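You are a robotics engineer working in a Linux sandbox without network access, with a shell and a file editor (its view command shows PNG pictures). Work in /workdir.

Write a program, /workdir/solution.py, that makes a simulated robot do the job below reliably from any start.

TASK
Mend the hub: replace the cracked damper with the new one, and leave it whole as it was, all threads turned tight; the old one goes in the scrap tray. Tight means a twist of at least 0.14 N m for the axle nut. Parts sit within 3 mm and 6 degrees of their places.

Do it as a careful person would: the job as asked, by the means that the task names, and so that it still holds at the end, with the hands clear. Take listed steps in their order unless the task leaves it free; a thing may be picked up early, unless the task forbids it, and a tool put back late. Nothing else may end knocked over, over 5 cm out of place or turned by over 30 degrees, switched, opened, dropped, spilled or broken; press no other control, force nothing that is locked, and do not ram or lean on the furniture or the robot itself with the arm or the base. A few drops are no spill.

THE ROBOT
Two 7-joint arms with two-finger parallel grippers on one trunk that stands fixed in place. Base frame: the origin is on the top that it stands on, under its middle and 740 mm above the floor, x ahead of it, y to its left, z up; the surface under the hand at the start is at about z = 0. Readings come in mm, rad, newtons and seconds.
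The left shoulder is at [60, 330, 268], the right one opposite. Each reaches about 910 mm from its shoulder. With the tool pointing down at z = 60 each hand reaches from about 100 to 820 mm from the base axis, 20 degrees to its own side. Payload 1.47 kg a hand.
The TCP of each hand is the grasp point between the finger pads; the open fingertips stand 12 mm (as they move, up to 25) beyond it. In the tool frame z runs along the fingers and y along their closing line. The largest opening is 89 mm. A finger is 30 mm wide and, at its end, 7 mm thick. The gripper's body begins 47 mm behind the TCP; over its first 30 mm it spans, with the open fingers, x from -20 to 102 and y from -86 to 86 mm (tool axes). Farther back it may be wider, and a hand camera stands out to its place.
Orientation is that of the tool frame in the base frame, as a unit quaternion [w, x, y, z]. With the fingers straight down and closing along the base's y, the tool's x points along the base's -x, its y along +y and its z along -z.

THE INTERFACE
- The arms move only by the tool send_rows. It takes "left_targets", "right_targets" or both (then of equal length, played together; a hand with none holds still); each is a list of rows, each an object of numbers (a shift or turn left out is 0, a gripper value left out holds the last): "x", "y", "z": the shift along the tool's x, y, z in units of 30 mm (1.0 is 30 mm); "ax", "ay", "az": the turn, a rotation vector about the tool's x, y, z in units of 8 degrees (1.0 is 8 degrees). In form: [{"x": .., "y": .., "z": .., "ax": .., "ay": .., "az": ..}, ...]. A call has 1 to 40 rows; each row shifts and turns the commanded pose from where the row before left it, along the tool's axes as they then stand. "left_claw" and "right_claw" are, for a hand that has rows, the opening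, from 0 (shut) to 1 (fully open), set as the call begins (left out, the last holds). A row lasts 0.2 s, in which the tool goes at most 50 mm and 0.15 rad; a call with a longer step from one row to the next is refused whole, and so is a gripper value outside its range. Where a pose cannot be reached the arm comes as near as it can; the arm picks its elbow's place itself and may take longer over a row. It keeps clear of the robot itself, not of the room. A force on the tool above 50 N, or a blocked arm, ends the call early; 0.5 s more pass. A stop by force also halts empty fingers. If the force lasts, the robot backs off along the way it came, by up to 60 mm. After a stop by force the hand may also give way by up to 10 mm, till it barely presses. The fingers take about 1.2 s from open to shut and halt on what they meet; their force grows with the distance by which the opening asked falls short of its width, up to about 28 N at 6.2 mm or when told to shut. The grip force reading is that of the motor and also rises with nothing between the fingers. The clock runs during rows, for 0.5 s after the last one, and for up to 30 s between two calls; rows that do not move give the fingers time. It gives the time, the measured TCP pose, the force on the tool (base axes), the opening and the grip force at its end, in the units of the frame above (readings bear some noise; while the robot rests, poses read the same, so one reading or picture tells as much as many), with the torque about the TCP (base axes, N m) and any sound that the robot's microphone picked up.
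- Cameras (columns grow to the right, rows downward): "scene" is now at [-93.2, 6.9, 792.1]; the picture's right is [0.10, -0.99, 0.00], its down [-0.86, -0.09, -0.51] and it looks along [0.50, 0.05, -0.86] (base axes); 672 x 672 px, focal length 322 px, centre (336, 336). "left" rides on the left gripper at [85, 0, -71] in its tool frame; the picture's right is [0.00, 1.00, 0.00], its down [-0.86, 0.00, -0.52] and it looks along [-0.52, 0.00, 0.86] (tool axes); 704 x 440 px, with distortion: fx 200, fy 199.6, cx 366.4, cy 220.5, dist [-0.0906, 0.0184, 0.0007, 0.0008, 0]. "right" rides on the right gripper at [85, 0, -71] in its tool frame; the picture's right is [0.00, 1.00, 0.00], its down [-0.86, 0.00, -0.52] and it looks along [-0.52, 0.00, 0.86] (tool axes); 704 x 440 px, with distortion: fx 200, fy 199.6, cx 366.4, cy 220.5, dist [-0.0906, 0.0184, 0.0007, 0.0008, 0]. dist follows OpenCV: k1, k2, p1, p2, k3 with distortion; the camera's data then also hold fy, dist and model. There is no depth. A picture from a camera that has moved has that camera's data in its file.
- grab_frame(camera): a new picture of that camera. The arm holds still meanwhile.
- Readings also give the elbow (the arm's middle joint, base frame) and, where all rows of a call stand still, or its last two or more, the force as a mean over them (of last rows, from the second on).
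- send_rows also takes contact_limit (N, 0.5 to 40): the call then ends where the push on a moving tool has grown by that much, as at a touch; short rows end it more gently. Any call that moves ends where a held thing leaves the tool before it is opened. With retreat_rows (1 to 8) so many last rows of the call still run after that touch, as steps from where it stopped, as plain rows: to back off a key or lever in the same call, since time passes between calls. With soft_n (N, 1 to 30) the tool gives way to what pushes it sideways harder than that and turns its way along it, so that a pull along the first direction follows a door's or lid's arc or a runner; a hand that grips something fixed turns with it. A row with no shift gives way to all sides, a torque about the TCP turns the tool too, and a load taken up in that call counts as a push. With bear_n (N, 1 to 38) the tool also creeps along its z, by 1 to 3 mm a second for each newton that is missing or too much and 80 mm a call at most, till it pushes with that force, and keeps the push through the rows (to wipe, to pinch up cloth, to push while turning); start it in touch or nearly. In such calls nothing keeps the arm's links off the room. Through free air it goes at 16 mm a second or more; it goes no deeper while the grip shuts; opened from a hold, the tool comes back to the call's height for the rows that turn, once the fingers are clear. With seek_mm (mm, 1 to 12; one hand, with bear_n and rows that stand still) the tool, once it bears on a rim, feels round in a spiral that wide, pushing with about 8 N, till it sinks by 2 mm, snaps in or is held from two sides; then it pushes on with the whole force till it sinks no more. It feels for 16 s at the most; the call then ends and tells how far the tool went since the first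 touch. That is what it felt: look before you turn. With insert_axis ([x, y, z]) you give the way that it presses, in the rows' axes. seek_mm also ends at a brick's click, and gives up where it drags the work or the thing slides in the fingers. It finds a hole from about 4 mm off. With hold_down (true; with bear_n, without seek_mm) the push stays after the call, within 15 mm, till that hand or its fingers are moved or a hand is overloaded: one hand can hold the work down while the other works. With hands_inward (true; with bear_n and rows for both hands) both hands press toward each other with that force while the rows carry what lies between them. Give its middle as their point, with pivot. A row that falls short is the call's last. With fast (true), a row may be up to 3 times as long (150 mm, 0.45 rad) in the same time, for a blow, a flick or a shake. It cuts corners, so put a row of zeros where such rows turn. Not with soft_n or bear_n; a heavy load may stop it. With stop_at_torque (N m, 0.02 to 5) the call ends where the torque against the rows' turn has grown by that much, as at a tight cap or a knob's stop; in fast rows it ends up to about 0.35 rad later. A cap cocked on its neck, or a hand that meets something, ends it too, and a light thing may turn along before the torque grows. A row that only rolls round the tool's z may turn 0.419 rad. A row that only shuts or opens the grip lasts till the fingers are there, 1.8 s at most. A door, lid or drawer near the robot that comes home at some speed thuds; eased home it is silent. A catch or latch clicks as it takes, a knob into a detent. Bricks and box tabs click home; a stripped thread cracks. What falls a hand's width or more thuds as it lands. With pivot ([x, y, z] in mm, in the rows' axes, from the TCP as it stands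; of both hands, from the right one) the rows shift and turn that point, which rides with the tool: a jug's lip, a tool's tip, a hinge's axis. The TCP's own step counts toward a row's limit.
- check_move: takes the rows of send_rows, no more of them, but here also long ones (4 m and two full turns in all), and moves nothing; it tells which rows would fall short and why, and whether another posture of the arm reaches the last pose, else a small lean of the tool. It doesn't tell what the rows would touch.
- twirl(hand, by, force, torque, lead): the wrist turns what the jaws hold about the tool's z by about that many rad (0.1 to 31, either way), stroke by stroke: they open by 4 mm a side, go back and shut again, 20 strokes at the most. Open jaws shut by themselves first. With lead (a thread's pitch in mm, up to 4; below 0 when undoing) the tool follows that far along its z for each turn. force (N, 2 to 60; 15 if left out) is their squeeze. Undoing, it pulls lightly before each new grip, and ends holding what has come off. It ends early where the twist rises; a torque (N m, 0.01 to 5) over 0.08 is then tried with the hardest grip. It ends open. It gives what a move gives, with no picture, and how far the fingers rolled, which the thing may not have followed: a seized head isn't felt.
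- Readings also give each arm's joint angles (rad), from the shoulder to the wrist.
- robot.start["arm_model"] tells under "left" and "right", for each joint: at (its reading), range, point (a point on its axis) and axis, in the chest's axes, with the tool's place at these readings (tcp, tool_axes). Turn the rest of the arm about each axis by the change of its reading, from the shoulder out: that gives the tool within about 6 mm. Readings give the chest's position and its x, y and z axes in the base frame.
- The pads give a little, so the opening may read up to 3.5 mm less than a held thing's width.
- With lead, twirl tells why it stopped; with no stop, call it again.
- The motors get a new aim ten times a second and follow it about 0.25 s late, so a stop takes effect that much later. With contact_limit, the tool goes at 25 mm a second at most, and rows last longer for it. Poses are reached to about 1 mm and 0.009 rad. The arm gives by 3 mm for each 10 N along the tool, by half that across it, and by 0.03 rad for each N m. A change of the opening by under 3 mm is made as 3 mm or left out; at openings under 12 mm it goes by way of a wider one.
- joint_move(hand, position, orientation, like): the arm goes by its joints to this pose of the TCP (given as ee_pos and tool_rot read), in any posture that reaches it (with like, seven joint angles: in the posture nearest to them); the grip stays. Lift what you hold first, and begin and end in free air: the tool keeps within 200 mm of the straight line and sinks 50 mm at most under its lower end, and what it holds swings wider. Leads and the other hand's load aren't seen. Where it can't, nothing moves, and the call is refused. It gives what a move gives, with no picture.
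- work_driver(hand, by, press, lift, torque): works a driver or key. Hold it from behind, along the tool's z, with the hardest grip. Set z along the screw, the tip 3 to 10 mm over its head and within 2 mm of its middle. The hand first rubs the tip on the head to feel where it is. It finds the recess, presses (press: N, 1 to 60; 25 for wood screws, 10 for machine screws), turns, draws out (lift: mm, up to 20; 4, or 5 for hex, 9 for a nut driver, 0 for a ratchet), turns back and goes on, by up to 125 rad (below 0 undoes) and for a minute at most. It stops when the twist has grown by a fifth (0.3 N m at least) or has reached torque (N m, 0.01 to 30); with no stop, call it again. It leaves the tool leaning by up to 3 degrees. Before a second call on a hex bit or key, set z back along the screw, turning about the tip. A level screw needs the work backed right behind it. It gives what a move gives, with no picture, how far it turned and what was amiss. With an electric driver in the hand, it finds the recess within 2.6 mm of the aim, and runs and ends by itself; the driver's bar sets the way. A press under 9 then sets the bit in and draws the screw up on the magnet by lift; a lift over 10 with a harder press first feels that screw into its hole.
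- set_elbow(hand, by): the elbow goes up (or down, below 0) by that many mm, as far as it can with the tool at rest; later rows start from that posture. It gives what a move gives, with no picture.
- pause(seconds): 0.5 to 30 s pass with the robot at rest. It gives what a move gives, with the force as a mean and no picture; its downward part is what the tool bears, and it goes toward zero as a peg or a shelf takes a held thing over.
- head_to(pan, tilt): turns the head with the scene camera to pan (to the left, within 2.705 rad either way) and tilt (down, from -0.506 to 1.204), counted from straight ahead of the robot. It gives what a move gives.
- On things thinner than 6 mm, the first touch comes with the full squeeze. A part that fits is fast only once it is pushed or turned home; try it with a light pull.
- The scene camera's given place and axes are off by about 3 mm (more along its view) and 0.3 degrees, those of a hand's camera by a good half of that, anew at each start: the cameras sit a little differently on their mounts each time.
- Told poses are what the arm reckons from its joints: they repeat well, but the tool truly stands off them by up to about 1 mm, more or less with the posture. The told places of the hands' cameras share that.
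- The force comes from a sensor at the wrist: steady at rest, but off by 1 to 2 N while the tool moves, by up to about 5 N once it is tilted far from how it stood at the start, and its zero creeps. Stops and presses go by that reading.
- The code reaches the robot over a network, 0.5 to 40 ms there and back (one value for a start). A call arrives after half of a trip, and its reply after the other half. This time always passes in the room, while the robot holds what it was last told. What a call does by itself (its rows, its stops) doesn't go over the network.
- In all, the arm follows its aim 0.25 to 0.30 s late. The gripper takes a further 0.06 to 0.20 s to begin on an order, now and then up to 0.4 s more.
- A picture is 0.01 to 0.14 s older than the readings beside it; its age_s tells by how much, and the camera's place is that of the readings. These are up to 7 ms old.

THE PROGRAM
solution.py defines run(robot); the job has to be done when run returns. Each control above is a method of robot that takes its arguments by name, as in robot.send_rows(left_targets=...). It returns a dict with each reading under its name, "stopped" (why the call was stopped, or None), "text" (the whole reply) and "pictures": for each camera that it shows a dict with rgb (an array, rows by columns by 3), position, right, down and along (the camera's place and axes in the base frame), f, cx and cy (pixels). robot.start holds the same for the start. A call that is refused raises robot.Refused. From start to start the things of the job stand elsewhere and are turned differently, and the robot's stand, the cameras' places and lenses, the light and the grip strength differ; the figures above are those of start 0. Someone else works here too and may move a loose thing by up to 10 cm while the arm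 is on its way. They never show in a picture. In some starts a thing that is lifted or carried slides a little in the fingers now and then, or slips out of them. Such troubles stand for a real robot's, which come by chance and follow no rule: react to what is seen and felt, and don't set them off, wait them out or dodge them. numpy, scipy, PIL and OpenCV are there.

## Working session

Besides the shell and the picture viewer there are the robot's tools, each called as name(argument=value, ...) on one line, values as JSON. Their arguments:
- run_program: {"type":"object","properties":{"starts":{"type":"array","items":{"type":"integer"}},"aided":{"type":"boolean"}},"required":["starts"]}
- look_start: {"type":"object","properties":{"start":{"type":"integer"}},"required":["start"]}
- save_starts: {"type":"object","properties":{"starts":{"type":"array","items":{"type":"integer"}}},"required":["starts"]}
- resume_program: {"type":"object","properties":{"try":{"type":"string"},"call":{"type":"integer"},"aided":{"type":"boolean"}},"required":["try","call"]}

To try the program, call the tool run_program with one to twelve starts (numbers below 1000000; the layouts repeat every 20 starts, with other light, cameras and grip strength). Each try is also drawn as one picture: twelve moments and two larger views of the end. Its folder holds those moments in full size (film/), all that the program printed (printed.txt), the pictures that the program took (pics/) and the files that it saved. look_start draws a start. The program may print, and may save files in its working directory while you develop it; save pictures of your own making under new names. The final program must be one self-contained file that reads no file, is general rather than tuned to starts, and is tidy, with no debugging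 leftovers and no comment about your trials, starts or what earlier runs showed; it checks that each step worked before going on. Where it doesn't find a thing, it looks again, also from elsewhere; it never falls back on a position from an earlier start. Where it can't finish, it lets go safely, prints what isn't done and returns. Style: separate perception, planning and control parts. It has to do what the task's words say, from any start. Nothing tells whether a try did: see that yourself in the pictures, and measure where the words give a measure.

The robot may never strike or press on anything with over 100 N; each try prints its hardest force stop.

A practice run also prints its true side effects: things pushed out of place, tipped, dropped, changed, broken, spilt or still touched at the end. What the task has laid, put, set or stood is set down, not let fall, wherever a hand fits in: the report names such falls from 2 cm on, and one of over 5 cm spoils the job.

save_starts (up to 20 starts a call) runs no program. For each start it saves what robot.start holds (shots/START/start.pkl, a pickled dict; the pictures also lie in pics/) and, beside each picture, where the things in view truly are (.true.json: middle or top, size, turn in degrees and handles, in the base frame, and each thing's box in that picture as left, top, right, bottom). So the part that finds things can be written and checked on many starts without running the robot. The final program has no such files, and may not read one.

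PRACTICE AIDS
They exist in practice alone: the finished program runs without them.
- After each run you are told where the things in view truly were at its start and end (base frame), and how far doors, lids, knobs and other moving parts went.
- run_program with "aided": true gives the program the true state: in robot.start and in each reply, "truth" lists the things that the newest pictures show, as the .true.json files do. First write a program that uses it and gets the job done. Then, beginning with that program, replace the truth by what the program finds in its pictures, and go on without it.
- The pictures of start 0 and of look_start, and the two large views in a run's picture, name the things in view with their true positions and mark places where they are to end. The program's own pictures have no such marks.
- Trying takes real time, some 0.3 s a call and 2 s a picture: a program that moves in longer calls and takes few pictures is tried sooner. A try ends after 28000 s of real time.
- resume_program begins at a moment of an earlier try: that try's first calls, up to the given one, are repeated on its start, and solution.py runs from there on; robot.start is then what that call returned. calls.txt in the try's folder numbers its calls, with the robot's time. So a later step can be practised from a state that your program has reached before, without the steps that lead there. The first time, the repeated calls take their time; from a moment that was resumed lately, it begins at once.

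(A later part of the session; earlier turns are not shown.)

run_program(starts=[70,71,72,73,74,75,76,77,78,79,80,81])

```text
start 70: the program ran to its end; ended at 756 s after 224 calls; force stops 0; side effects: none; picture: runs/043_start70/film.png
truly, at the start (base frame, mm): damper middle [275.0, 111.0, 24.0], turned -131.0 degrees; sprocket carrier middle [234.0, -55.0, 119.0], turned -90.0 degrees; axle collar middle [234.0, -55.0, 156.0], turned -90.0 degrees; axle washer middle [234.0, -55.0, 166.0], turned -90.0 degrees; axle nut middle [234.0, -55.0, 174.0], turned -90.0 degrees; scrap tray top [322.0, 275.0, 16.0], turned -90.0 degrees; scrap tray middle [322.0, 275.0, 26.0], turned -90.0 degrees; wheel hub middle [234.0, -55.0, 98.0], turned -90.0 degrees; soap dish middle [470.0, -160.0, 853.0], turned -90.0 degrees; hub board middle [302.0, -55.0, 10.0], turned -90.0 degrees
truly, at the end (base frame, mm): damper middle [263.0, -83.0, 100.0], turned -45.0 degrees; damper middle [262.0, -27.0, 100.0], turned 45.0 degrees; damper middle [205.0, -27.0, 100.0], turned 136.0 degrees; sprocket carrier middle [234.0, -56.0, 119.0], turned -89.0 degrees; axle collar middle [235.0, -55.0, 156.0], turned -139.0 degrees; axle washer middle [233.0, -55.0, 166.0], turned 67.0 degrees; axle nut middle [234.0, -55.0, 174.0], turned 54.0 degrees; cracked damper middle [322.0, 274.0, 28.0], turned -91.0 degrees; scrap tray top [322.0, 275.0, 16.0], turned -90.0 degrees; blue work t-shirt middle [268.0, 493.0, 43.0], its own corners (two of the hem, then the upper outer ends) [[384.0, 459.0, 2.0], [314.0, 601.0, 2.0], [264.0, 571.0, 9.0], [293.0, 451.0, 1.0]], the middle of its top edge [201.0, 597.0, 5.0], 12% lying open; scrap tray middle [322.0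, 275.0, 26.0], turned -90.0 degrees; hub leaflet middle [591.0, -360.0, 133.0], turned -90.0 degrees; yellow bullet plug middle [174.0, 716.0, 6.0], turned -180.0 degrees; green bullet plug middle [210.0, 746.0, 6.0], turned -180.0 degrees
Mishap: the axle nut slipped out of the fingers.

start 71: the program ran to its end; ended at 742 s after 225 calls; force stops 0; side effects: none; picture: runs/043_start71/film.png
truly, at the start (base frame, mm): damper middle [340.0, 15.0, 24.0], turned -80.0 degrees; sprocket carrier middle [284.0, -155.0, 119.0], turned -90.0 degrees; axle collar middle [284.0, -155.0, 156.0], turned -90.0 degrees; axle washer middle [284.0, -155.0, 166.0], turned -90.0 degrees; axle nut middle [284.0, -155.0, 174.0], turned -90.0 degrees; scrap tray top [372.0, 175.0, 16.0], turned -90.0 degrees; scrap tray middle [372.0, 175.0, 26.0], turned -90.0 degrees; wheel hub middle [284.0, -155.0, 98.0], turned -90.0 degrees; hub board middle [352.0, -155.0, 10.0], turned -90.0 degrees; hub leaflet middle [639.0, -450.0, 133.0], turned -90.0 degrees
truly, at the end (base frame, mm): damper middle [312.0, -127.0, 100.0], turned 45.0 degrees; damper middle [255.0, -127.0, 100.0], turned 135.0 degrees; sprocket carrier middle [284.0, -155.0, 119.0], turned -89.0 degrees; axle collar middle [285.0, -155.0, 156.0], turned -101.0 degrees; axle washer middle [284.0, -155.0, 166.0], turned -90.0 degrees; axle nut middle [284.0, -155.0, 174.0], turned 38.0 degrees; cracked damper middle [375.0, 178.0, 28.0], turned -90.0 degrees; scrap tray top [372.0, 175.0, 16.0], turned -90.0 degrees; blue work t-shirt middle [318.0, 393.0, 43.0], its own corners (two of the hem, then the upper outer ends) [[434.0, 359.0, 2.0], [364.0, 501.0, 2.0], [314.0, 471.0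, 9.0], [343.0, 351.0, 1.0]], the middle of its top edge [251.0, 497.0, 5.0], 12% lying open; red bullet plug middle [152.0, 616.0, 6.0], turned -180.0 degrees; hub leaflet middle [639.0, -450.0, 133.0], turned -90.0 degrees; wheel hub middle [284.0, -155.0, 98.0], turned -90.0 degrees; scrap tray middle [372.0, 175.0, 26.0], turned -90.0 degrees; hub board middle [352.0, -155.0, 10.0], turned -90.0 degrees
Mishap: the collar slipped out of the fingers.

start 72: the program ran to its end; ended at 722 s after 214 calls; force stops 0; side effects: none; picture: runs/043_start72/film.png
truly, at the start (base frame, mm): damper middle [323.0, 34.0, 24.0], turned 98.0 degrees; damper middle [206.0, -77.0, 100.0], turned 135.0 degrees; sprocket carrier middle [234.0, -105.0, 119.0], turned -90.0 degrees; axle collar middle [234.0, -105.0, 156.0], turned -90.0 degrees; axle washer middle [234.0, -105.0, 166.0], turned -90.0 degrees; axle nut middle [234.0, -105.0, 174.0], turned -90.0 degrees; scrap tray top [250.0, 138.0, 16.0], turned 91.0 degrees; wheel hub middle [234.0, -105.0, 98.0], turned -90.0 degrees; hub leaflet middle [583.0, -436.0, 133.0], turned -88.0 degrees; scrap tray middle [250.0, 138.0, 26.0], turned 91.0 degrees; hub board middle [302.0, -105.0, 10.0], turned -90.0 degrees
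truly, at the end (base frame, mm): damper middle [262.0, -133.0, 100.0], turned -45.0 degrees; damper middle [206.0, -77.0, 100.0], turned 135.0 degrees; sprocket carrier middle [234.0, -106.0, 119.0], turned -89.0 degrees; axle collar middle [234.0, -105.0, 156.0], turned -117.0 degrees; axle washer middle [235.0, -105.0, 166.0], turned -119.0 degrees; axle nut middle [234.0, -105.0, 174.0], turned -23.0 degrees; cracked damper middle [253.0, 137.0, 28.0], turned -90.0 degrees; scrap tray top [250.0, 138.0, 16.0], turned 91.0 degrees; blue work t-shirt middle [268.0, 443.0, 43.0], its own corners (two of the hem, then the upper outer ends) [[384.0, 409.0, 2.0], [314.0, 551.0, 2.0], [264.0, 521.0, 9.0], [293.0, 401.0, 1.0]], the middle of its top edge [201.0, 547.0, 5.0], 12% lying open; hub leaflet middle [583.0, -436.0, 133.0], turned -88.0 degrees; red bullet plug middle [102.0, 666.0, 6.0], turned -180.0 degrees

start 73: the program ran to its end; ended at 729 s after 215 calls; force stops 0; side effects: none; picture: runs/043_start73/film.png
truly, at the start (base frame, mm): damper middle [292.0, 67.0, 24.0], turned 124.0 degrees; sprocket carrier middle [284.0, -155.0, 119.0], turned -90.0 degrees; axle collar middle [284.0, -155.0, 156.0], turned -90.0 degrees; axle washer middle [284.0, -155.0, 166.0], turned -90.0 degrees; axle nut middle [284.0, -155.0, 174.0], turned -90.0 degrees; scrap tray top [372.0, 175.0, 16.0], turned -90.0 degrees; wheel hub middle [284.0, -155.0, 98.0], turned -90.0 degrees; scrap tray middle [372.0, 175.0, 26.0], turned -90.0 degrees; hub board middle [352.0, -155.0, 10.0], turned -90.0 degrees; hub leaflet middle [617.0, -404.0, 133.0], turned -90.0 degrees
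truly, at the end (base frame, mm): damper middle [312.0, -127.0, 100.0], turned 45.0 degrees; damper middle [255.0, -127.0, 100.0], turned 136.0 degrees; sprocket carrier middle [285.0, -155.0, 119.0], turned -89.0 degrees; axle collar middle [285.0, -155.0, 156.0], turned -97.0 degrees; axle washer middle [285.0, -155.0, 166.0], turned -89.0 degrees; axle nut middle [284.0, -155.0, 174.0], turned -20.0 degrees; cracked damper middle [372.0, 175.0, 28.0], turned -90.0 degrees; scrap tray top [372.0, 175.0, 16.0], turned -90.0 degrees; blue work t-shirt middle [318.0, 393.0, 43.0], its own corners (two of the hem, then the upper outer ends) [[434.0, 359.0, 2.0], [364.0, 501.0, 2.0], [314.0, 471.0, 9.0], [343.0, 351.0, 1.0]], the middle of its top edge [251.0, 497.0, 5.0], 12% lying open; yellow bullet plug middle [224.0, 616.0, 6.0], turned -180.0 degrees; green bullet plug middle [260.0, 646.0, 6.0], turned -180.0 degrees; hub leaflet middle [617.0, -404.0, 133.0], turned -90.0 degrees; red bullet plug middle [152.0, 616.0, 6.0], turned -180.0 degrees; wheel hub middle [284.0, -155.0, 98.0], turned -90.0 degrees; scrap tray middle [372.0, 175.0, 26.0], turned -90.0 degrees; hub board middle [352.0, -155.0, 10.0], turned -90.0 degrees

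start 74: the program ran to its end; ended at 744 s after 214 calls; force stops 0; side effects: none; picture: runs/043_start74/film.png
truly, at the start (base frame, mm): damper middle [366.0, 28.0, 24.0], turned -7.0 degrees; damper middle [256.0, -127.0, 100.0], turned 135.0 degrees; sprocket carrier middle [284.0, -155.0, 119.0], turned -90.0 degrees; axle collar middle [284.0, -155.0, 156.0], turned -90.0 degrees; axle washer middle [284.0, -155.0, 166.0], turned -90.0 degrees; axle nut middle [284.0, -155.0, 174.0], turned -90.0 degrees; scrap tray top [372.0, 175.0, 16.0], turned -90.0 degrees; wheel hub middle [284.0, -155.0, 98.0], turned -90.0 degrees; scrap tray middle [372.0, 175.0, 26.0], turned -90.0 degrees; hub board middle [352.0, -155.0, 10.0], turned -90.0 degrees; hub leaflet middle [643.0, -476.0, 133.0], turned -90.0 degrees
truly, at the end (base frame, mm): damper middle [313.0, -127.0, 100.0], turned 45.0 degrees; damper middle [256.0, -127.0, 100.0], turned 136.0 degrees; sprocket carrier middle [285.0, -156.0, 119.0], turned -89.0 degrees; axle collar middle [284.0, -156.0, 156.0], turned -174.0 degrees; axle washer middle [284.0, -155.0, 166.0], turned -66.0 degrees; axle nut middle [284.0, -155.0, 174.0], turned 14.0 degrees; cracked damper middle [373.0, 175.0, 28.0], turned -89.0 degrees; scrap tray top [372.0, 175.0, 16.0], turned -90.0 degrees; blue work t-shirt middle [318.0, 393.0, 43.0], its own corners (two of the hem, then the upper outer ends) [[434.0, 359.0, 2.0], [364.0, 501.0, 2.0], [314.0, 471.0, 9.0], [343.0, 351.0, 1.0]], the middle of its top edge [251.0, 497.0, 5.0], 12% lying open; red bullet plug middle [152.0, 616.0, 6.0], turned -180.0 degrees; hub leaflet middle [643.0, -476.0, 133.0], turned -90.0 degrees; wheel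 hub middle [284.0, -155.0, 98.0], turned -90.0 degrees; scrap tray middle [372.0, 175.0, 26.0], turned -90.0 degrees; hub board middle [352.0, -155.0, 10.0], turned -90.0 degrees

start 75: the program ran to its end; ended at 1102 s after 256 calls; force stops 0; side effects: none; picture: runs/043_start75/film.png
truly, at the start (base frame, mm): damper middle [259.0, 14.0, 24.0], turned -117.0 degrees; damper middle [256.0, -127.0, 100.0], turned 135.0 degrees; sprocket carrier middle [284.0, -155.0, 119.0], turned -90.0 degrees; axle collar middle [284.0, -155.0, 156.0], turned -90.0 degrees; axle washer middle [284.0, -155.0, 166.0], turned -90.0 degrees; axle nut middle [284.0, -155.0, 174.0], turned -90.0 degrees; scrap tray top [372.0, 175.0, 16.0], turned -90.0 degrees; wheel hub middle [284.0, -155.0, 98.0], turned -90.0 degrees; scrap tray middle [372.0, 175.0, 26.0], turned -90.0 degrees; hub board middle [352.0, -155.0, 10.0], turned -90.0 degrees; hub leaflet middle [623.0, -413.0, 133.0], turned -91.0 degrees
truly, at the end (base frame, mm): damper middle [312.0, -127.0, 100.0], turned 45.0 degrees; damper middle [256.0, -127.0, 100.0], turned 136.0 degrees; sprocket carrier middle [284.0, -156.0, 119.0], turned -89.0 degrees; axle collar middle [285.0, -156.0, 156.0], turned -52.0 degrees; axle washer middle [284.0, -156.0, 166.0], turned -119.0 degrees; axle nut middle [284.0, -155.0, 174.0], turned -108.0 degrees; cracked damper middle [371.0, 178.0, 28.0], turned -91.0 degrees; scrap tray top [372.0, 175.0, 16.0], turned -90.0 degrees; blue work t-shirt middle [318.0, 393.0, 43.0], its own corners (two of the hem, then the upper outer ends) [[434.0, 359.0, 2.0], [364.0, 501.0, 2.0], [314.0, 471.0, 9.0], [343.0, 351.0, 1.0]], the middle of its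 top edge [251.0, 497.0, 5.0], 12% lying open; yellow bullet plug middle [224.0, 616.0, 6.0], turned -180.0 degrees; green bullet plug middle [260.0, 646.0, 6.0], turned -180.0 degrees; red bullet plug middle [152.0, 616.0, 6.0], turned -180.0 degrees; hub leaflet middle [623.0, -413.0, 133.0], turned -91.0 degrees; wheel hub middle [284.0, -155.0, 98.0], turned -90.0 degrees; scrap tray middle [372.0, 175.0, 26.0], turned -90.0 degrees; hub board middle [352.0, -155.0, 10.0], turned -90.0 degrees
Mishap: the nut has not come tight on its seat.

start 76: the program ran to its end; ended at 714 s after 206 calls; force stops 0; side effects: none; picture: runs/043_start76/film.png
truly, at the start (base frame, mm): damper middle [344.0, -29.0, 24.0], turned -136.0 degrees; damper middle [256.0, -177.0, 100.0], turned 135.0 degrees; sprocket carrier middle [284.0, -205.0, 119.0], turned -90.0 degrees; axle collar middle [284.0, -205.0, 156.0], turned -90.0 degrees; axle washer middle [284.0, -205.0, 166.0], turned -90.0 degrees; axle nut middle [284.0, -205.0, 174.0], turned -90.0 degrees; scrap tray top [372.0, 125.0, 16.0], turned -90.0 degrees; hub leaflet middle [630.0, -529.0, 133.0], turned -86.0 degrees; wheel hub middle [284.0, -205.0, 98.0], turned -90.0 degrees; hub board middle [352.0, -205.0, 10.0], turned -90.0 degrees; scrap tray middle [372.0, 125.0, 26.0], turned -90.0 degrees
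truly, at the end (base frame, mm): damper middle [312.0, -176.0, 100.0], turned 45.0 degrees; damper middle [255.0, -177.0, 100.0], turned 136.0 degrees; sprocket carrier middle [284.0, -206.0, 119.0], turned -89.0 degrees; axle collar middle [285.0, -205.0, 156.0], turned -144.0 degrees; axle washer middle [283.0, -205.0, 166.0], turned -89.0 degrees; axle nut middle [284.0, -205.0, 174.0], turned 94.0 degrees; cracked damper middle [371.0, 128.0, 28.0], turned -91.0 degrees; scrap tray top [372.0, 125.0, 16.0], turned -90.0 degrees; blue work t-shirt middle [318.0, 343.0, 43.0], its own corners (two of the hem, then the upper outer ends) [[435.0, 309.0, 2.0], [365.0, 450.0, 2.0], [314.0, 421.0, 9.0], [343.0, 301.0, 1.0]], the middle of its top edge [251.0, 447.0, 5.0], 12% lying open; red bullet plug middle [152.0, 566.0, 6.0], turned 180.0 degrees; wheel hub middle [284.0, -205.0, 98.0], turned -90.0 degrees; hub leaflet middle [630.0, -529.0, 133.0], turned -86.0 degrees; hub board middle [352.0, -205.0, 10.0], turned -90.0 degrees

start 77: the program ran to its end; ended at 748 s after 209 calls; force stops 0; side effects: none; picture: runs/043_start77/film.png
truly, at the start (base frame, mm): damper middle [306.0, 41.0, 24.0], turned -3.0 degrees; sprocket carrier middle [284.0, -155.0, 119.0], turned -90.0 degrees; axle collar middle [284.0, -155.0, 156.0], turned -90.0 degrees; axle washer middle [284.0, -155.0, 166.0], turned -90.0 degrees; axle nut middle [284.0, -155.0, 174.0], turned -90.0 degrees; scrap tray top [372.0, 175.0, 16.0], turned -90.0 degrees; wheel hub middle [284.0, -155.0, 98.0], turned -90.0 degrees; scrap tray middle [372.0, 175.0, 26.0], turned -90.0 degrees; hub board middle [352.0, -155.0, 10.0], turned -90.0 degrees; hub leaflet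 middle [621.0, -483.0, 133.0], turned -88.0 degrees
truly, at the end (base frame, mm): damper middle [312.0, -127.0, 100.0], turned 45.0 degrees; damper middle [255.0, -127.0, 100.0], turned 136.0 degrees; sprocket carrier middle [284.0, -156.0, 119.0], turned -89.0 degrees; axle collar middle [285.0, -155.0, 156.0], turned -140.0 degrees; axle washer middle [285.0, -155.0, 166.0], turned -89.0 degrees; axle nut middle [284.0, -155.0, 174.0], turned 38.0 degrees; cracked damper middle [375.0, 174.0, 28.0], turned -90.0 degrees; scrap tray top [372.0, 175.0, 16.0], turned -90.0 degrees; blue work t-shirt middle [318.0, 393.0, 43.0], its own corners (two of the hem, then the upper outer ends) [[434.0, 359.0, 2.0], [364.0, 501.0, 2.0], [314.0, 471.0, 9.0], [343.0, 351.0, 1.0]], the middle of its top edge [251.0, 497.0, 5.0], 12% lying open; hub leaflet middle [621.0, -483.0, 133.0], turned -88.0 degrees; red bullet plug middle [152.0, 616.0, 6.0], turned -180.0 degrees; wheel hub middle [284.0, -155.0, 98.0], turned -90.0 degrees; scrap tray middle [372.0, 175.0, 26.0], turned -90.0 degrees; hub board middle [352.0, -155.0, 10.0], turned -90.0 degrees

start 78: the program ran to its end; ended at 935 s after 280 calls; force stops 0; side effects: none; picture: runs/043_start78/film.png
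truly, at the start (base frame, mm): damper middle [315.0, 28.0, 24.0], turned -56.0 degrees; damper middle [312.0, -127.0, 100.0], turned 45.0 degrees; damper middle [256.0, -127.0, 100.0], turned 135.0 degrees; sprocket carrier middle [284.0, -155.0, 119.0], turned -90.0 degrees; axle collar middle [284.0, -155.0, 156.0], turned -90.0 degrees; axle washer middle [284.0, -155.0, 166.0], turned -90.0 degrees; axle nut middle [284.0, -155.0, 174.0], turned -90.0 degrees; scrap tray top [372.0, 175.0, 16.0], turned -90.0 degrees; scrap tray middle [372.0, 175.0, 26.0], turned -90.0 degrees; wheel hub middle [284.0, -155.0, 98.0], turned -90.0 degrees; hub board middle [352.0, -155.0, 10.0], turned -90.0 degrees; hub leaflet middle [636.0, -461.0, 133.0], turned -91.0 degrees; blue work t-shirt middle [318.0, 393.0, 43.0], its own corners (two of the hem, then the upper outer ends) [[434.0, 359.0, 2.0], [364.0, 501.0, 2.0], [314.0, 471.0, 9.0], [343.0, 351.0, 1.0]], the middle of its top edge [251.0, 497.0, 5.0], 12% lying open
truly, at the end (base frame, mm): damper middle [312.0, -127.0, 100.0], turned 45.0 degrees; damper middle [255.0, -127.0, 100.0], turned 135.0 degrees; sprocket carrier middle [285.0, -155.0, 119.0], turned -89.0 degrees; axle collar middle [284.0, -156.0, 156.0], turned -80.0 degrees; axle washer middle [285.0, -155.0, 166.0], turned -89.0 degrees; axle nut middle [284.0, -155.0, 174.0], turned 156.0 degrees; cracked damper middle [373.0, 177.0, 28.0], turned -91.0 degrees; scrap tray top [372.0, 175.0, 16.0], turned -90.0 degrees; blue work t-shirt middle [318.0, 393.0, 43.0], its own corners (two of the hem, then the upper outer ends) [[434.0, 359.0, 2.0], [364.0, 501.0, 2.0], [314.0, 471.0, 9.0], [343.0, 351.0, 1.0]], the middle of its top edge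 [251.0, 497.0, 5.0], 12% lying open; red bullet plug middle [152.0, 616.0, 6.0], turned -180.0 degrees; hub leaflet middle [636.0, -461.0, 133.0], turned -91.0 degrees; wheel hub middle [284.0, -155.0, 98.0], turned -90.0 degrees; scrap tray middle [372.0, 175.0, 26.0], turned -90.0 degrees; hub board middle [352.0, -155.0, 10.0], turned -90.0 degrees
Mishap: the axle nut slipped out of the fingers.
Mishap: the fingers met something on the way down to the axle nut.
Mishap: the new damper slipped out of the fingers.

start 79: the program ran to its end; ended at 806 s after 231 calls; force stops 0; side effects: none; picture: runs/043_start79/film.png
truly, at the start (base frame, mm): damper middle [371.0, 31.0, 24.0], turned 135.0 degrees; sprocket carrier middle [284.0, -105.0, 119.0], turned -90.0 degrees; axle collar middle [284.0, -105.0, 156.0], turned -90.0 degrees; axle washer middle [284.0, -105.0, 166.0], turned -90.0 degrees; axle nut middle [284.0, -105.0, 174.0], turned -90.0 degrees; scrap tray top [372.0, 225.0, 16.0], turned -90.0 degrees; wheel hub middle [284.0, -105.0, 98.0], turned -90.0 degrees; hub board middle [352.0, -105.0, 10.0], turned -90.0 degrees; scrap tray middle [372.0, 225.0, 26.0], turned -90.0 degrees
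truly, at the end (base frame, mm): damper middle [313.0, -133.0, 100.0], turned -45.0 degrees; damper middle [312.0, -77.0, 100.0], turned 45.0 degrees; damper middle [256.0, -77.0, 100.0], turned 135.0 degrees; sprocket carrier middle [284.0, -106.0, 119.0], turned -90.0 degrees; axle collar middle [284.0, -105.0, 156.0], turned -117.0 degrees; axle washer middle [283.0, -105.0, 166.0], turned -90.0 degrees; axle nut middle [284.0, -105.0, 174.0], turned 39.0 degrees; cracked damper middle [372.0, 225.0, 28.0], turned -90.0 degrees; scrap tray top [372.0, 225.0, 16.0], turned -90.0 degrees; blue work t-shirt middle [318.0, 443.0, 43.0], its own corners (two of the hem, then the upper outer ends) [[434.0, 409.0, 2.0], [364.0, 551.0, 2.0], [314.0, 521.0, 9.0], [343.0, 401.0, 1.0]], the middle of its top edge [251.0, 547.0, 5.0], 12% lying open; scrap tray middle [372.0, 225.0, 26.0], turned -90.0 degrees; hub leaflet middle [627.0, -457.0, 133.0], turned -93.0 degrees; yellow bullet plug middle [224.0, 666.0, 6.0], turned -180.0 degrees
Mishap: the cracked damper slipped out of the fingers.

start 80: the program ran to its end; ended at 700 s after 206 calls; force stops 0; side effects: none; picture: runs/043_start80/film.png
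truly, at the start (base frame, mm): damper middle [343.0, 78.0, 24.0], turned -132.0 degrees; damper middle [256.0, -77.0, 100.0], turned 135.0 degrees; sprocket carrier middle [284.0, -105.0, 119.0], turned -90.0 degrees; axle collar middle [284.0, -105.0, 156.0], turned -90.0 degrees; axle washer middle [284.0, -105.0, 166.0], turned -90.0 degrees; axle nut middle [284.0, -105.0, 174.0], turned -90.0 degrees; scrap tray top [372.0, 225.0, 16.0], turned -90.0 degrees; wheel hub middle [284.0, -105.0, 98.0], turned -90.0 degrees; hub board middle [352.0, -105.0, 10.0], turned -90.0 degrees; scrap tray middle [372.0, 225.0, 26.0], turned -90.0 degrees; hub leaflet middle [642.0, -336.0, 133.0], turned -91.0 degrees
truly, at the end (base frame, mm): damper middle [313.0, -133.0, 100.0], turned -45.0 degrees; damper middle [312.0, -76.0, 100.0], turned 45.0 degrees; damper middle [255.0, -76.0, 100.0], turned 135.0 degrees; sprocket carrier middle [284.0, -105.0, 119.0], turned -89.0 degrees; axle collar middle [284.0, -105.0, 156.0], turned -131.0 degrees; axle washer middle [284.0, -106.0, 166.0], turned -120.0 degrees; axle nut middle [284.0, -105.0, 174.0], turned 39.0 degrees; cracked damper middle [375.0, 224.0, 28.0], turned -89.0 degrees; scrap tray top [372.0, 225.0, 16.0], turned -90.0 degrees; blue work t-shirt middle [318.0, 443.0, 43.0], its own corners (two of the hem, then the upper outer ends) [[434.0, 409.0, 2.0], [364.0, 551.0, 2.0], [314.0, 521.0, 9.0], [343.0, 401.0, 1.0]], the middle of its top edge [251.0, 547.0, 5.0], 12% lying open; scrap tray middle [372.0, 225.0, 26.0], turned -90.0 degrees; hub leaflet middle [642.0, -336.0, 133.0], turned -91.0 degrees

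start 81: the program ran to its end; ended at 713 s after 211 calls; force stops 0; side effects: none; picture: runs/043_start81/film.png
truly, at the start (base frame, mm): damper middle [152.0, -55.0, 24.0], turned -8.0 degrees; damper middle [206.0, -177.0, 100.0], turned 135.0 degrees; sprocket carrier middle [234.0, -205.0, 119.0], turned -90.0 degrees; axle collar middle [234.0, -205.0, 156.0], turned -90.0 degrees; axle washer middle [234.0, -205.0, 166.0], turned -90.0 degrees; axle nut middle [234.0, -205.0, 174.0], turned -90.0 degrees; scrap tray top [322.0, 125.0, 16.0], turned -90.0 degrees; wheel hub middle [234.0, -205.0, 98.0], turned -90.0 degrees; hub board middle [302.0, -205.0, 10.0], turned -90.0 degrees; scrap tray middle [322.0, 125.0, 26.0], turned -90.0 degrees; hub leaflet middle [585.0, -516.0, 133.0], turned -89.0 degrees
truly, at the end (base frame, mm): damper middle [262.0, -177.0, 100.0], turned 45.0 degrees; damper middle [205.0, -177.0, 100.0], turned 136.0 degrees; sprocket carrier middle [233.0, -206.0, 119.0], turned -89.0 degrees; axle collar middle [234.0, -205.0, 156.0], turned -31.0 degrees; axle washer middle [234.0, -205.0, 166.0], turned -90.0 degrees; axle nut middle [234.0, -205.0, 174.0], turned 38.0 degrees; cracked damper middle [323.0, 126.0, 28.0], turned -90.0 degrees; scrap tray top [322.0, 125.0, 16.0], turned -90.0 degrees; blue work t-shirt middle [268.0, 343.0, 43.0], its own corners (two of the hem, then the upper outer ends) [[385.0, 309.0, 2.0], [315.0, 450.0, 2.0], [264.0, 421.0, 9.0], [293.0, 301.0, 1.0]], the middle of its top edge [201.0, 447.0, 5.0], 12% lying open; hub leaflet middle [585.0, -516.0, 133.0], turned -89.0 degrees; wheel hub middle [234.0, -205.0, 98.0], turned -90.0 degrees; red bullet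 plug middle [102.0, 566.0, 6.0], turned 180.0 degrees; hub board middle [302.0, -205.0, 10.0], turned -90.0 degrees
```

```bash
cd /workdir; for s in 70 71 72 73 74 75 76 77 78 79 80 81; do grep "twirl" runs/043_start$s/log.txt | tail -1 | sed 's/.*(\(.*\)) F.*STOP/\1/' | cut -c1-200; done; n=$(grep -n "refit and tighten" runs/043_start75/log.txt | head -1 | cut -d: -f1); sed -n "$((n+8)),\$p" runs/043_start75/log.txt | grep -v "saved\|\] look\|\] hub" | cut -c1-330 | head -80
```

```text
234.3,-54.4,192.8 h57.5 t0.3 the twist at the wrist rose to the torque asked for ['fingers rolled: 10.28', 'strokes: 6', 'stopped: the twist at the wrist rose to the torque asked for']
283.9,-154.8,195.9 h37.4 t0.4 the twist at the wrist rose to the torque asked for ['fingers rolled: 9.896', 'strokes: 6', 'stopped: the twist at the wrist rose to the torque asked for']
233.6,-105.4,194.5 h38.3 t0.5 the twist at the wrist rose to the torque asked for ['fingers rolled: 9.739', 'strokes: 6', 'stopped: the twist at the wrist rose to the torque asked for']
283.9,-154.9,195.8 h-18.9 t0.7 the twist at the wrist rose to the torque asked for ['fingers rolled: 10.978', 'strokes: 6', 'stopped: the twist at the wrist rose to the torque asked for']
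284.7,-154.7,193.4 h13.7 t0.4 the twist at the wrist rose to the torque asked for ['fingers rolled: 10.071', 'strokes: 6', 'stopped: the twist at the wrist rose to the torque asked for']
283.8,-155.8,197.8 h-106.8 t0.8 the twist at the wrist rose to the torque asked for ['fingers rolled: 9.041', 'strokes: 5', 'stopped: the twist at the wrist rose to the torque asked for']
284.6,-204.8,193.3 h-25.4 t0.2 the twist at the wrist rose to the torque asked for ['fingers rolled: 9.913', 'strokes: 6', 'stopped: the twist at the wrist rose to the torque asked for']
284.2,-155.2,195.4 h-21.4 t0.5 the twist at the wrist rose to the torque asked for ['fingers rolled: 10.018', 'strokes: 6', 'stopped: the twist at the wrist rose to the torque asked for']
283.5,-154.3,193.4 h-22.3 t0.2 the twist at the wrist rose to the torque asked for ['fingers rolled: 9.844', 'strokes: 6', 'stopped: the twist at the wrist rose to the torque asked for']
284.2,-105.2,195.1 h-20.3 t0.4 the twist at the wrist rose to the torque asked for ['fingers rolled: 9.687', 'strokes: 6', 'stopped: the twist at the wrist rose to the torque asked for']
284.0,-104.9,195.6 h39.2 t0.4 the twist at the wrist rose to the torque asked for ['fingers rolled: 9.721', 'strokes: 6', 'stopped: the twist at the wrist rose to the torque asked for']
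232.9,-205.8,195.1 h37.4 t0.7 the twist at the wrist rose to the torque asked for ['fingers rolled: 10.071', 'strokes: 6', 'stopped: the twist at the wrist rose to the torque asked for']
[506] find axle nut near (444.4,-196.3,11.9 h-120.0 t0.0) 30 -> (445.1,-195.9,11.9 h-120.6 t0.0) m 0.70 tint [0.17 0.62] 
[509]    . send_ r 8 {'contact_limit': 6} (445.4,-197.1,39.2 h59.2 t0.2) F [0.2, 0.0, -0.3] Tz 0.0 w 36.4 J 0.1 0.2 0.2 2.5 -0.1 0.5 -0.7 ez 549  
[510]    . send_ r 1 {'right_claw': 0.0} (445.5,-197.1,40.2 h59.2 t0.2) F [0.3, 0.2, -0.3] Tz -0.01 w 19.1 J 0.1 0.2 0.2 2.5 -0.1 0.5 -0.7 ez 549  
[511]    . send_ r 3  (445.4,-197.0,57.3 h59.2 t0.4) F [0.1, 0.0, -0.7] Tz -0.01 w 19.1 J 0.1 0.1 0.2 2.5 -0.0 0.6 -0.7 ez 554  
[515]    . send_ r 13  (283.9,-157.1,228.2 h60.7 t0.3) F [-0.1, -0.3, -0.7] Tz 0.0 w 19.1 J 0.3 -0.7 0.3 2.6 0.2 1.2 -0.6 ez 523  
[515] held axle nut exp (284.0,-156.4,199.9 h-119.1 t0.3) -> (284.5,-157.7,199.9 h-119.7 t0.3) m 0.56 
[516]    . send_ r 1  (283.8,-155.9,218.1 h61.1 t0.3) F [0.2, 0.0, -0.7] Tz -0.01 w 19.1 J 0.3 -0.7 0.3 2.6 0.2 1.2 -0.6 ez 524  
[518]    . send_ r 8 {'contact_limit': 4.0} (283.5,-155.3,203.2 h61.1 t0.3) F [0.2, -0.1, 0.0] Tz -0.01 w 19.1 J 0.3 -0.7 0.3 2.7 0.2 1.1 -0.6 ez 527 STOP stopped in row 7 (right hand): the force on the tool changed by as much as was asked; the  
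[519]    . send_ r 1 {'right_claw': 0.4044943820224719} (284.6,-156.0,203.1 h61.1 t0.3) F [0.4, 0.2, -0.5] Tz -0.01 w 36.4 J 0.3 -0.7 0.3 2.7 0.2 1.1 -0.6 ez 527  
[520]    . send_ r 3  (284.2,-156.2,248.4 h61.1 t0.4) F [0.4, 0.2, -0.5] Tz -0.02 w 36.4 J 0.3 -0.7 0.3 2.6 0.2 1.3 -0.6 ez 522  
[520] confirm axle nut near (284.0,-156.1,174.5 h-119.3 t0.0) -> (284.0,-156.0,174.4 h-117.4 t0.0) m 0.52 tint [0.17 0.63] 
[520] plan (284.0,-156.1,174.4 h-117.4 t0.0) ('right', '(284.0,-156.1,202.1 h62.6 t0.0)', 19.0, 1.26)
[522]    . send_ r 2 {'right_claw': 0.4044943820224719} (284.9,-156.7,247.4 h62.3 t0.5) F [0.3, 0.2, -0.4] Tz -0.01 w 36.4 J 0.3 -0.7 0.3 2.6 0.2 1.3 -0.6 ez 523  
[522] confirm axle nut near (284.2,-156.2,174.4 h-117.4 t0.0) -> (284.2,-156.1,174.4 h-116.6 t0.0) m 0.58 tint [0.18 0.64] 
[523]    . send_ r 1  (285.1,-156.4,238.7 h63.3 t0.3) F [0.3, 0.2, -0.1] Tz -0.01 w 36.4 J 0.3 -0.7 0.3 2.6 0.2 1.2 -0.6 ez 524  
[523] confirm axle nut near (284.0,-156.2,174.4 h-116.6 t0.0) -> (284.0,-156.1,174.3 h-118.0 t0.0) m 0.51 tint [0.18 0.66] 
[526]    . send_ r 8 {'contact_limit': 6} (284.8,-156.4,202.3 h62.2 t0.3) F [0.4, 0.0, -0.4] Tz -0.01 w 36.4 J 0.3 -0.7 0.3 2.7 0.2 1.1 -0.6 ez 528  
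[578]    . twirl r 0 {'by': 14.0, 'force': 30, 'torque': 0.25, 'lead': 1.25} (283.8,-154.8,201.5 h-20.3 t0.7) F [0.4, 0.1, -0.3] Tz -0.01 w 29.2 J 0.2 -0.7 0.4 2.7 0.3 1.1 0.8 ez 526  ['fingers rolled: 13.998', 'strokes: 6']
[580]    . send_ r 1 {'right_claw': 0.4044943820224719} (283.8,-154.8,201.4 h-20.3 t0.7) F [0.4, 0.1, -0.2] Tz -0.01 w 36.4 J 0.2 -0.7 0.4 2.7 0.3 1.1 0.8 ez 526  
[582]    . send_ r 8  (284.4,-156.9,200.8 h39.4 t0.2) F [0.4, 0.3, -0.5] Tz -0.01 w 36.4 J 0.4 -0.7 0.2 2.7 0.1 1.1 -0.2 ez 532  
[634]    . twirl r 0 {'by': 14.0, 'force': 30, 'torque': 0.25, 'lead': 1.25} (283.8,-155.2,200.3 h-43.2 t0.4) F [0.3, 0.0, -0.3] Tz 0.0 w 29.2 J 0.2 -0.7 0.4 2.7 0.3 1.1 1.2 ez 522  ['fingers rolled: 13.998', 'strokes: 6']
[635]    . send_ r 1 {'right_claw': 0.4044943820224719} (283.8,-155.2,200.3 h-43.2 t0.4) F [0.4, 0.1, -0.2] Tz 0.0 w 36.4 J 0.2 -0.7 0.4 2.7 0.3 1.1 1.2 ez 522  
[637]    . send_ r 8  (284.4,-156.2,200.2 h17.0 t0.4) F [0.3, -0.1, -0.2] Tz -0.01 w 36.4 J 0.4 -0.7 0.2 2.7 0.1 1.1 0.2 ez 531  
[685]    . twirl r 0 {'by': 14.0, 'force': 30, 'torque': 0.25, 'lead': 1.25} (283.6,-154.9,199.5 h-21.6 t0.6) F [0.5, 0.0, -0.2] Tz -0.01 w 29.2 J 0.3 -0.7 0.4 2.7 0.2 1.1 0.8 ez 527 STOP the twist at the wrist rose to the torque asked for ['fingers rolled: 9.861', 'strokes: 6', 'stopped: the twist at the wrist rose to the torqu
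[686]    . send_ r 1 {'right_claw': 0.4044943820224719} (283.6,-154.9,199.4 h-21.6 t0.6) F [0.5, 0.0, -0.2] Tz -0.01 w 36.4 J 0.3 -0.7 0.4 2.7 0.2 1.1 0.8 ez 527  
[687]    . send_ r 3  (283.4,-155.3,244.6 h-21.6 t0.6) F [0.6, 0.0, -0.4] Tz -0.02 w 36.4 J 0.3 -0.7 0.3 2.6 0.2 1.3 0.8 ez 522  
[687] PRINT Mishap: the nut has not come tight on its seat.
[691]    . send_ r 14 {'right_claw': 1.0} (284.0,-241.2,225.2 h90.2 t0.0) F [0.4, -0.5, 0.2] Tz -0.02 w 88.9 J 0.7 -0.9 -0.2 2.7 -0.2 1.3 -1.0 ez 496  
[691] ===== refit and tighten the axle nut
[692]    . set_e r 0 {'by': 200} (284.1,-240.9,224.8 h89.8 t0.2) F [0.5, -0.1, -0.2] Tz -0.01 w 88.9 J 0.5 -0.8 -0.1 2.7 -0.0 1.3 -1.1 ez 502 STOP out of reach ['right : row 1']
[694]    . send_ r 8 {'right_claw': 1.0} (309.9,-140.6,224.6 h30.3 t0.2) F [0.5, -0.1, -0.2] Tz -0.01 w 88.9 J 0.3 -0.6 0.3 2.5 0.2 1.2 -0.0 ez 542  
[694] suspects axle nut 0 []  9s
[705]    . send_ r 2 {'right_claw': 1.0} (284.2,-156.0,226.4 h30.4 t0.2) F [0.5, 0.2, -0.4] Tz -0.02 w 88.9 J 0.3 -0.7 0.3 2.6 0.2 1.2 -0.1 ez 525  
[709]    . send_ r 16 {'right_claw': 1.0} (284.2,-156.6,226.8 h150.0 t0.2) F [0.3, -0.2, -0.3] Tz -0.01 w 88.9 J 0.8 -0.7 -0.1 2.6 -0.1 1.2 -1.9 ez 530  
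[716]    . send_ r 30 {'right_claw': 1.0} (284.4,-156.5,226.5 h-89.8 t0.1) F [0.3, -0.1, -0.2] Tz -0.01 w 88.9 J -0.2 -0.9 0.7 2.6 0.5 1.3 1.7 ez 485  
[716] locate axle nut lead [ 284. -156.  174.] (283.9,-155.4,167.5 h37.2 t0.0) mid [ 283.9 -155.4  174. ] up [-0. -0.  1.] tilt 0 m 0.46  5s
[716] plan (283.8,-156.2,167.5 h37.2 t0.0) ('right', '(283.8,-156.2,195.1 h37.2 t0.0)', 19.0, 1.33)
[725]    . send_ r 16 {'right_claw': 0.4044943820224719} (283.6,-156.3,239.2 h37.2 t0.1) F [0.7, -0.2, -0.1] Tz -0.01 w 35.6 J 0.3 -0.7 0.3 2.6 0.2 1.2 -0.2 ez 525  
[725] confirm axle nut near (284.2,-156.1,167.5 h37.2 t0.0) -> (284.2,-156.1,167.4 h39.8 t0.0) m 0.48 tint [0.17 0.61] 
[726]    . send_ r 1  (284.0,-156.1,231.6 h39.8 t0.1) F [0.4, 0.0, -0.2] Tz -0.02 w 35.6 J 0.3 -0.7 0.3 2.6 0.2 1.2 -0.2 ez 526  
[726] confirm axle nut near (283.8,-156.3,167.4 h39.8 t0.0) -> (283.8,-156.3,167.4 h43.6 t0.0) m 0.44 tint [0.17 0.62] 
[729]    . send_ r 8 {'contact_limit': 6} (284.8,-156.9,194.8 h43.6 t0.1) F [0.4, -0.3, 0.2] Tz 0.0 w 35.6 J 0.4 -0.7 0.3 2.7 0.2 1.1 -0.3 ez 531  
[782]    . twirl r 0 {'by': -12.0, 'force': 30, 'torque': 1.0, 'lead': -1.25} (284.1,-155.3,198.3 h-168.4 t0.5) F [0.4, -0.1, -0.2] Tz -0.01 w 30.2 J 1.6 -0.9 -0.8 2.6 -0.7 1.3 -2.1 ez 470  ['fingers rolled: -12.008', 'strokes: 5']
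[783]    . send_ r 1 {'right_claw': 0.4044943820224719} (284.1,-155.3,198.3 h-168.4 t0.5) F [0.5, -0.1, -0.1] Tz -0.01 w 36.4 J 1.6 -0.9 -0.8 2.6 -0.7 1.3 -2.1 ez 470  
[787]    . send_ r 16  (284.5,-156.5,198.1 h71.3 t0.3) F [0.5, -0.2, -0.1] Tz -0.01 w 36.4 J 1.1 -0.7 -0.4 2.7 -0.3 1.1 -0.3 ez 523  
[839]    . twirl r 0 {'by': -12.0, 'force': 30, 'torque': 1.0, 'lead': -1.25} (283.5,-155.5,200.9 h-140.4 t0.3) F [0.3, -0.1, -0.2] Tz -0.01 w 29.2 J 1.7 -1.0 -0.8 2.6 -0.7 1.4 -2.5 ez 457  ['fingers rolled: -12.008', 'strokes: 5']
[840]    . send_ r 1 {'right_claw': 0.4044943820224719} (283.5,-155.5,200.9 h-140.4 t0.3) F [0.3, -0.1, -0.3] Tz 0.0 w 36.4 J 1.7 -1.0 -0.8 2.6 -0.7 1.4 -2.5 ez 457  
[844]    . send_ r 16  (284.2,-156.0,201.0 h99.8 t0.3) F [0.6, -0.2, -0.3] Tz 0.0 w 36.4 J 1.2 -0.7 -0.5 2.7 -0.3 1.2 -0.8 ez 519  
[896]    . twirl r 0 {'by': -12.0, 'force': 30, 'torque': 1.0, 'lead': -1.25} (283.5,-155.7,204.2 h-112.7 t0.1) F [0.3, -0.2, -0.4] Tz -0.01 w 29.2 J 1.7 -1.0 -0.8 2.6 -0.7 1.4 -3.0 ez 448  ['fingers rolled: -12.008', 'strokes: 5']
[898]    . send_ r 1 {'right_claw': 0.4044943820224719} (283.5,-155.7,204.2 h-112.7 t0.1) F [0.3, -0.2, -0.3] Tz -0.01 w 36.4 J 1.7 -1.0 -0.8 2.6 -0.7 1.4 -3.0 ez 448  
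[903]    . send_ r 24  (284.7,-156.8,204.1 h67.4 t0.2) F [0.3, -0.3, -0.4] Tz -0.01 w 36.4 J 1.0 -0.7 -0.3 2.7 -0.2 1.1 -0.3 ez 528  
[912]    . twirl r 0 {'by': -12.0, 'force': 30, 'torque': 1.0, 'lead': -1.25} (284.1,-155.3,210.1 h-102.6 t0.1) F [0.3, -0.3, -0.4] Tz -0.01 w 19.1 J 1.9 -1.2 -0.9 2.6 -0.8 1.6 -3.0 ez 394 STOP it has come off its thread and is still held ['fingers rolled: -3.316', 'strokes: 2', 'stopped: it has come off its thread and is still 
[914]    . send_ r 4  (283.4,-155.5,238.7 h-102.6 t0.1) F [0.3, -0.3, -0.6] Tz -0.01 w 19.1 J 2.0 -1.3 -0.9 2.5 -0.8 1.7 -3.0 ez 380  
[915]    . set_e r 0 {'by': 200} (283.8,-155.6,238.4 h-102.6 t0.1) F [0.5, -0.1, -0.3] Tz -0.01 w 19.1 J 1.9 -1.2 -0.8 2.5 -0.8 1.6 -3.1 ez 416 STOP out of reach ['right : row 1']
[921]    . send_ r 30  (283.8,-155.2,226.3 h30.6 t0.2) F [0.4, -0.1, -0.7] Tz 0.0 w 19.1 J 1.0 -0.7 -0.3 2.6 -0.2 1.2 0.3 ez 527  
[921] held axle nut exp (283.4,-155.2,198.7 h30.6 t0.2) -> (283.0,-156.8,193.7 h30.8 t0.2) m 0.54 
[922]    . send_ r 1  (285.3,-155.3,222.0 h30.6 t0.2) F [0.5, -0.2, -0.6] Tz -0.01 w 19.1 J 1.0 -0.7 -0.3 2.6 -0.2 1.2 0.3 ez 528  
[924]    . send_ r 8 {'contact_limit': 4.0} (284.5,-154.9,211.9 h30.6 t0.2) F [0.1, -0.8, 0.3] Tz -0.01 w 19.1 J 1.0 -0.7 -0.3 2.6 -0.2 1.2 0.3 ez 529 STOP stopped in row 5 (right hand): the force on the tool changed by as much as was asked; the  
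[927]    . send_ r 3 {'bear_n': 8, 'seek_mm': 3} (283.1,-156.0,204.4 h30.6 t0.3) F [0.1, 0.2, -0.1] Tz 0.0 w 19.1 J 1.0 -0.7 -0.3 2.7 -0.2 1.1 0.3 ez 529 STOP stopped in row 3 (right hand): it sank and bears again, or is held from two sides; the com ['the right tool went since the first touch: [-1.3, -1.1, -6.9]']
[928]    . send_ r 1 {'right_claw': 0.4044943820224719} (283.1,-156.0,204.3 h30.6 t0.3) F [0.4, -0.2, -0.4] Tz -0.01 w 36.4 J 1.0 -0.7 -0.3 2.7 -0.2 1.1 0.3 ez 529  
[929]    . send_ r 3  (283.0,-156.2,249.9 h30.6 t0.4) F [1.3, -0.2, -0.5] Tz -0.01 w 36.4 J 1.0 -0.7 -0.2 2.6 -0.2 1.3 0.3 ez 524  
[929] confirm axle nut near (284.2,-156.5,174.5 h30.7 t0.0) -> (284.2,-156.4,174.5 h32.5 t0.0) m 0.45 tint [0.15 0.59] 
[929] plan (284.2,-156.5,174.5 h32.5 t0.0) ('right', '(284.2,-156.5,202.1 h32.5 t0.0)', 19.0, 1.25)
[930]    . set_e r 0 {'by': 200} (283.1,-156.1,249.7 h30.6 t0.3) F [0.6, -0.1, -0.5] Tz -0.01 w 36.4 J 1.0 -0.7 -0.2 2.6 -0.2 1.3 0.3 ez 524 STOP out of reach ['right : row 1']
[932]    . send_ r 2 {'right_claw': 0.4044943820224719} (285.2,-156.6,246.5 h32.3 t0.3) F [0.4, -0.2, -0.4] Tz -0.01 w 36.4 J 1.0 -0.7 -0.3 2.6 -0.2 1.3 0.3 ez 525  
[932] confirm axle nut near (284.2,-156.6,174.5 h32.5 t0.0) -> (284.3,-156.5,174.4 h29.3 t0.0) m 0.50 tint [0.15 0.59] 
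[933]    . send_ r 1  (284.7,-157.2,238.4 h29.5 t0.3) F [0.5, -0.3, -0.5] Tz -0.01 w 36.4 J 1.0 -0.7 -0.2 2.6 -0.2 1.2 0.3 ez 526  
[933] confirm axle nut near (284.0,-156.6,174.4 h29.3 t0.0) -> (284.0,-156.4,174.3 h30.6 t0.0) m 0.48 tint [0.18 0.63] 
[935]    . send_ r 8 {'contact_limit': 6} (284.4,-157.1,201.6 h30.5 t0.3) F [0.2, -0.1, -0.5] Tz 0.0 w 36.4 J 0.9 -0.7 -0.3 2.7 -0.2 1.1 0.3 ez 530  
[988]    . twirl r 0 {'by': 14.0, 'force': 30, 'torque': 0.25, 'lead': 1.25} (283.7,-155.2,200.3 h-51.8 t0.6) F [0.4, -0.4, -0.6] Tz 0.0 w 29.2 J 0.2 -0.7 0.4 2.7 0.3 1.1 1.3 ez 524  ['fingers rolled: 13.998', 'strokes: 6']
[989]    . send_ r 1 {'right_claw': 0.4044943820224719} (283.7,-155.2,200.2 h-51.8 t0.6) F [0.4, -0.4, -0.6] Tz 0.0 w 36.4 J 0.2 -0.7 0.4 2.7 0.3 1.1 1.3 ez 524  
[991]    . send_ r 8  (285.1,-157.5,200.6 h8.3 t0.3) F [0.4, -0.3, -0.5] Tz 0.0 w 36.4 J 0.4 -0.7 0.2 2.7 0.1 1.1 0.4 ez 531  
[1044]    . twirl r 0 {'by': 14.0, 'force': 30, 'torque': 0.25, 'lead': 1.25} (283.8,-155.2,199.2 h-74.0 t0.6) F [0.6, -0.4, -0.4] Tz 0.0 w 29.2 J 0.1 -0.7 0.5 2.7 0.4 1.2 1.6 ez 516  ['fingers rolled: 13.998', 'strokes: 6']
[1045]    . send_ r 1 {'right_claw': 0.4044943820224719} (283.8,-155.2,199.2 h-74.0 t0.6) F [0.5, -0.3, -0.6] Tz -0.01 w 36.4 J 0.1 -0.7 0.5 2.7 0.4 1.2 1.6 ez 516  
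[1049]    . send_ r 16  (284.6,-156.5,198.9 h45.9 t0.5) F [0.6, -0.4, -0.5] Tz 0.0 w 36.4 J 0.5 -0.6 0.1 2.7 0.1 1.1 -0.2 ez 534  
[1088]    . twirl r 0 {'by': 14.0, 'force': 30, 'torque': 0.25, 'lead': 1.25} (283.8,-155.8,197.8 h-106.8 t0.8) F [0.5, -0.1, -0.3] Tz -0.01 w 29.2 J -0.0 -0.8 0.6 2.7 0.5 1.2 2.1 ez 503 STOP the twist at the wrist rose to the torque asked for ['fingers rolled: 9.041', 'strokes: 5', 'stopped: the twist at the wrist rose to the t
[1089]    . send_ r 1 {'right_claw': 0.4044943820224719} (283.8,-155.8,197.8 h-106.8 t0.8) F [0.5, -0.4, -0.3] Tz -0.01 w 36.4 J -0.0 -0.8 0.6 2.7 0.5 1.2 2.1 ez 503  
[1090]    . send_ r 3  (283.2,-156.7,243.1 h-106.8 t0.9) F [0.6, -0.6, -0.6] Tz 0.0 w 36.4 J -0.1 -0.8 0.6 2.6 0.4 1.3 2.1 ez 499  
[1090] confirm axle nut near (283.7,-156.0,167.5 h0.7 t0.0) -> (283.8,-155.9,167.5 h12.1 t0.0) m 0.41 tint [0.15 0.62] 
[1090] ===== check that the cracked damper is still in the tray
```

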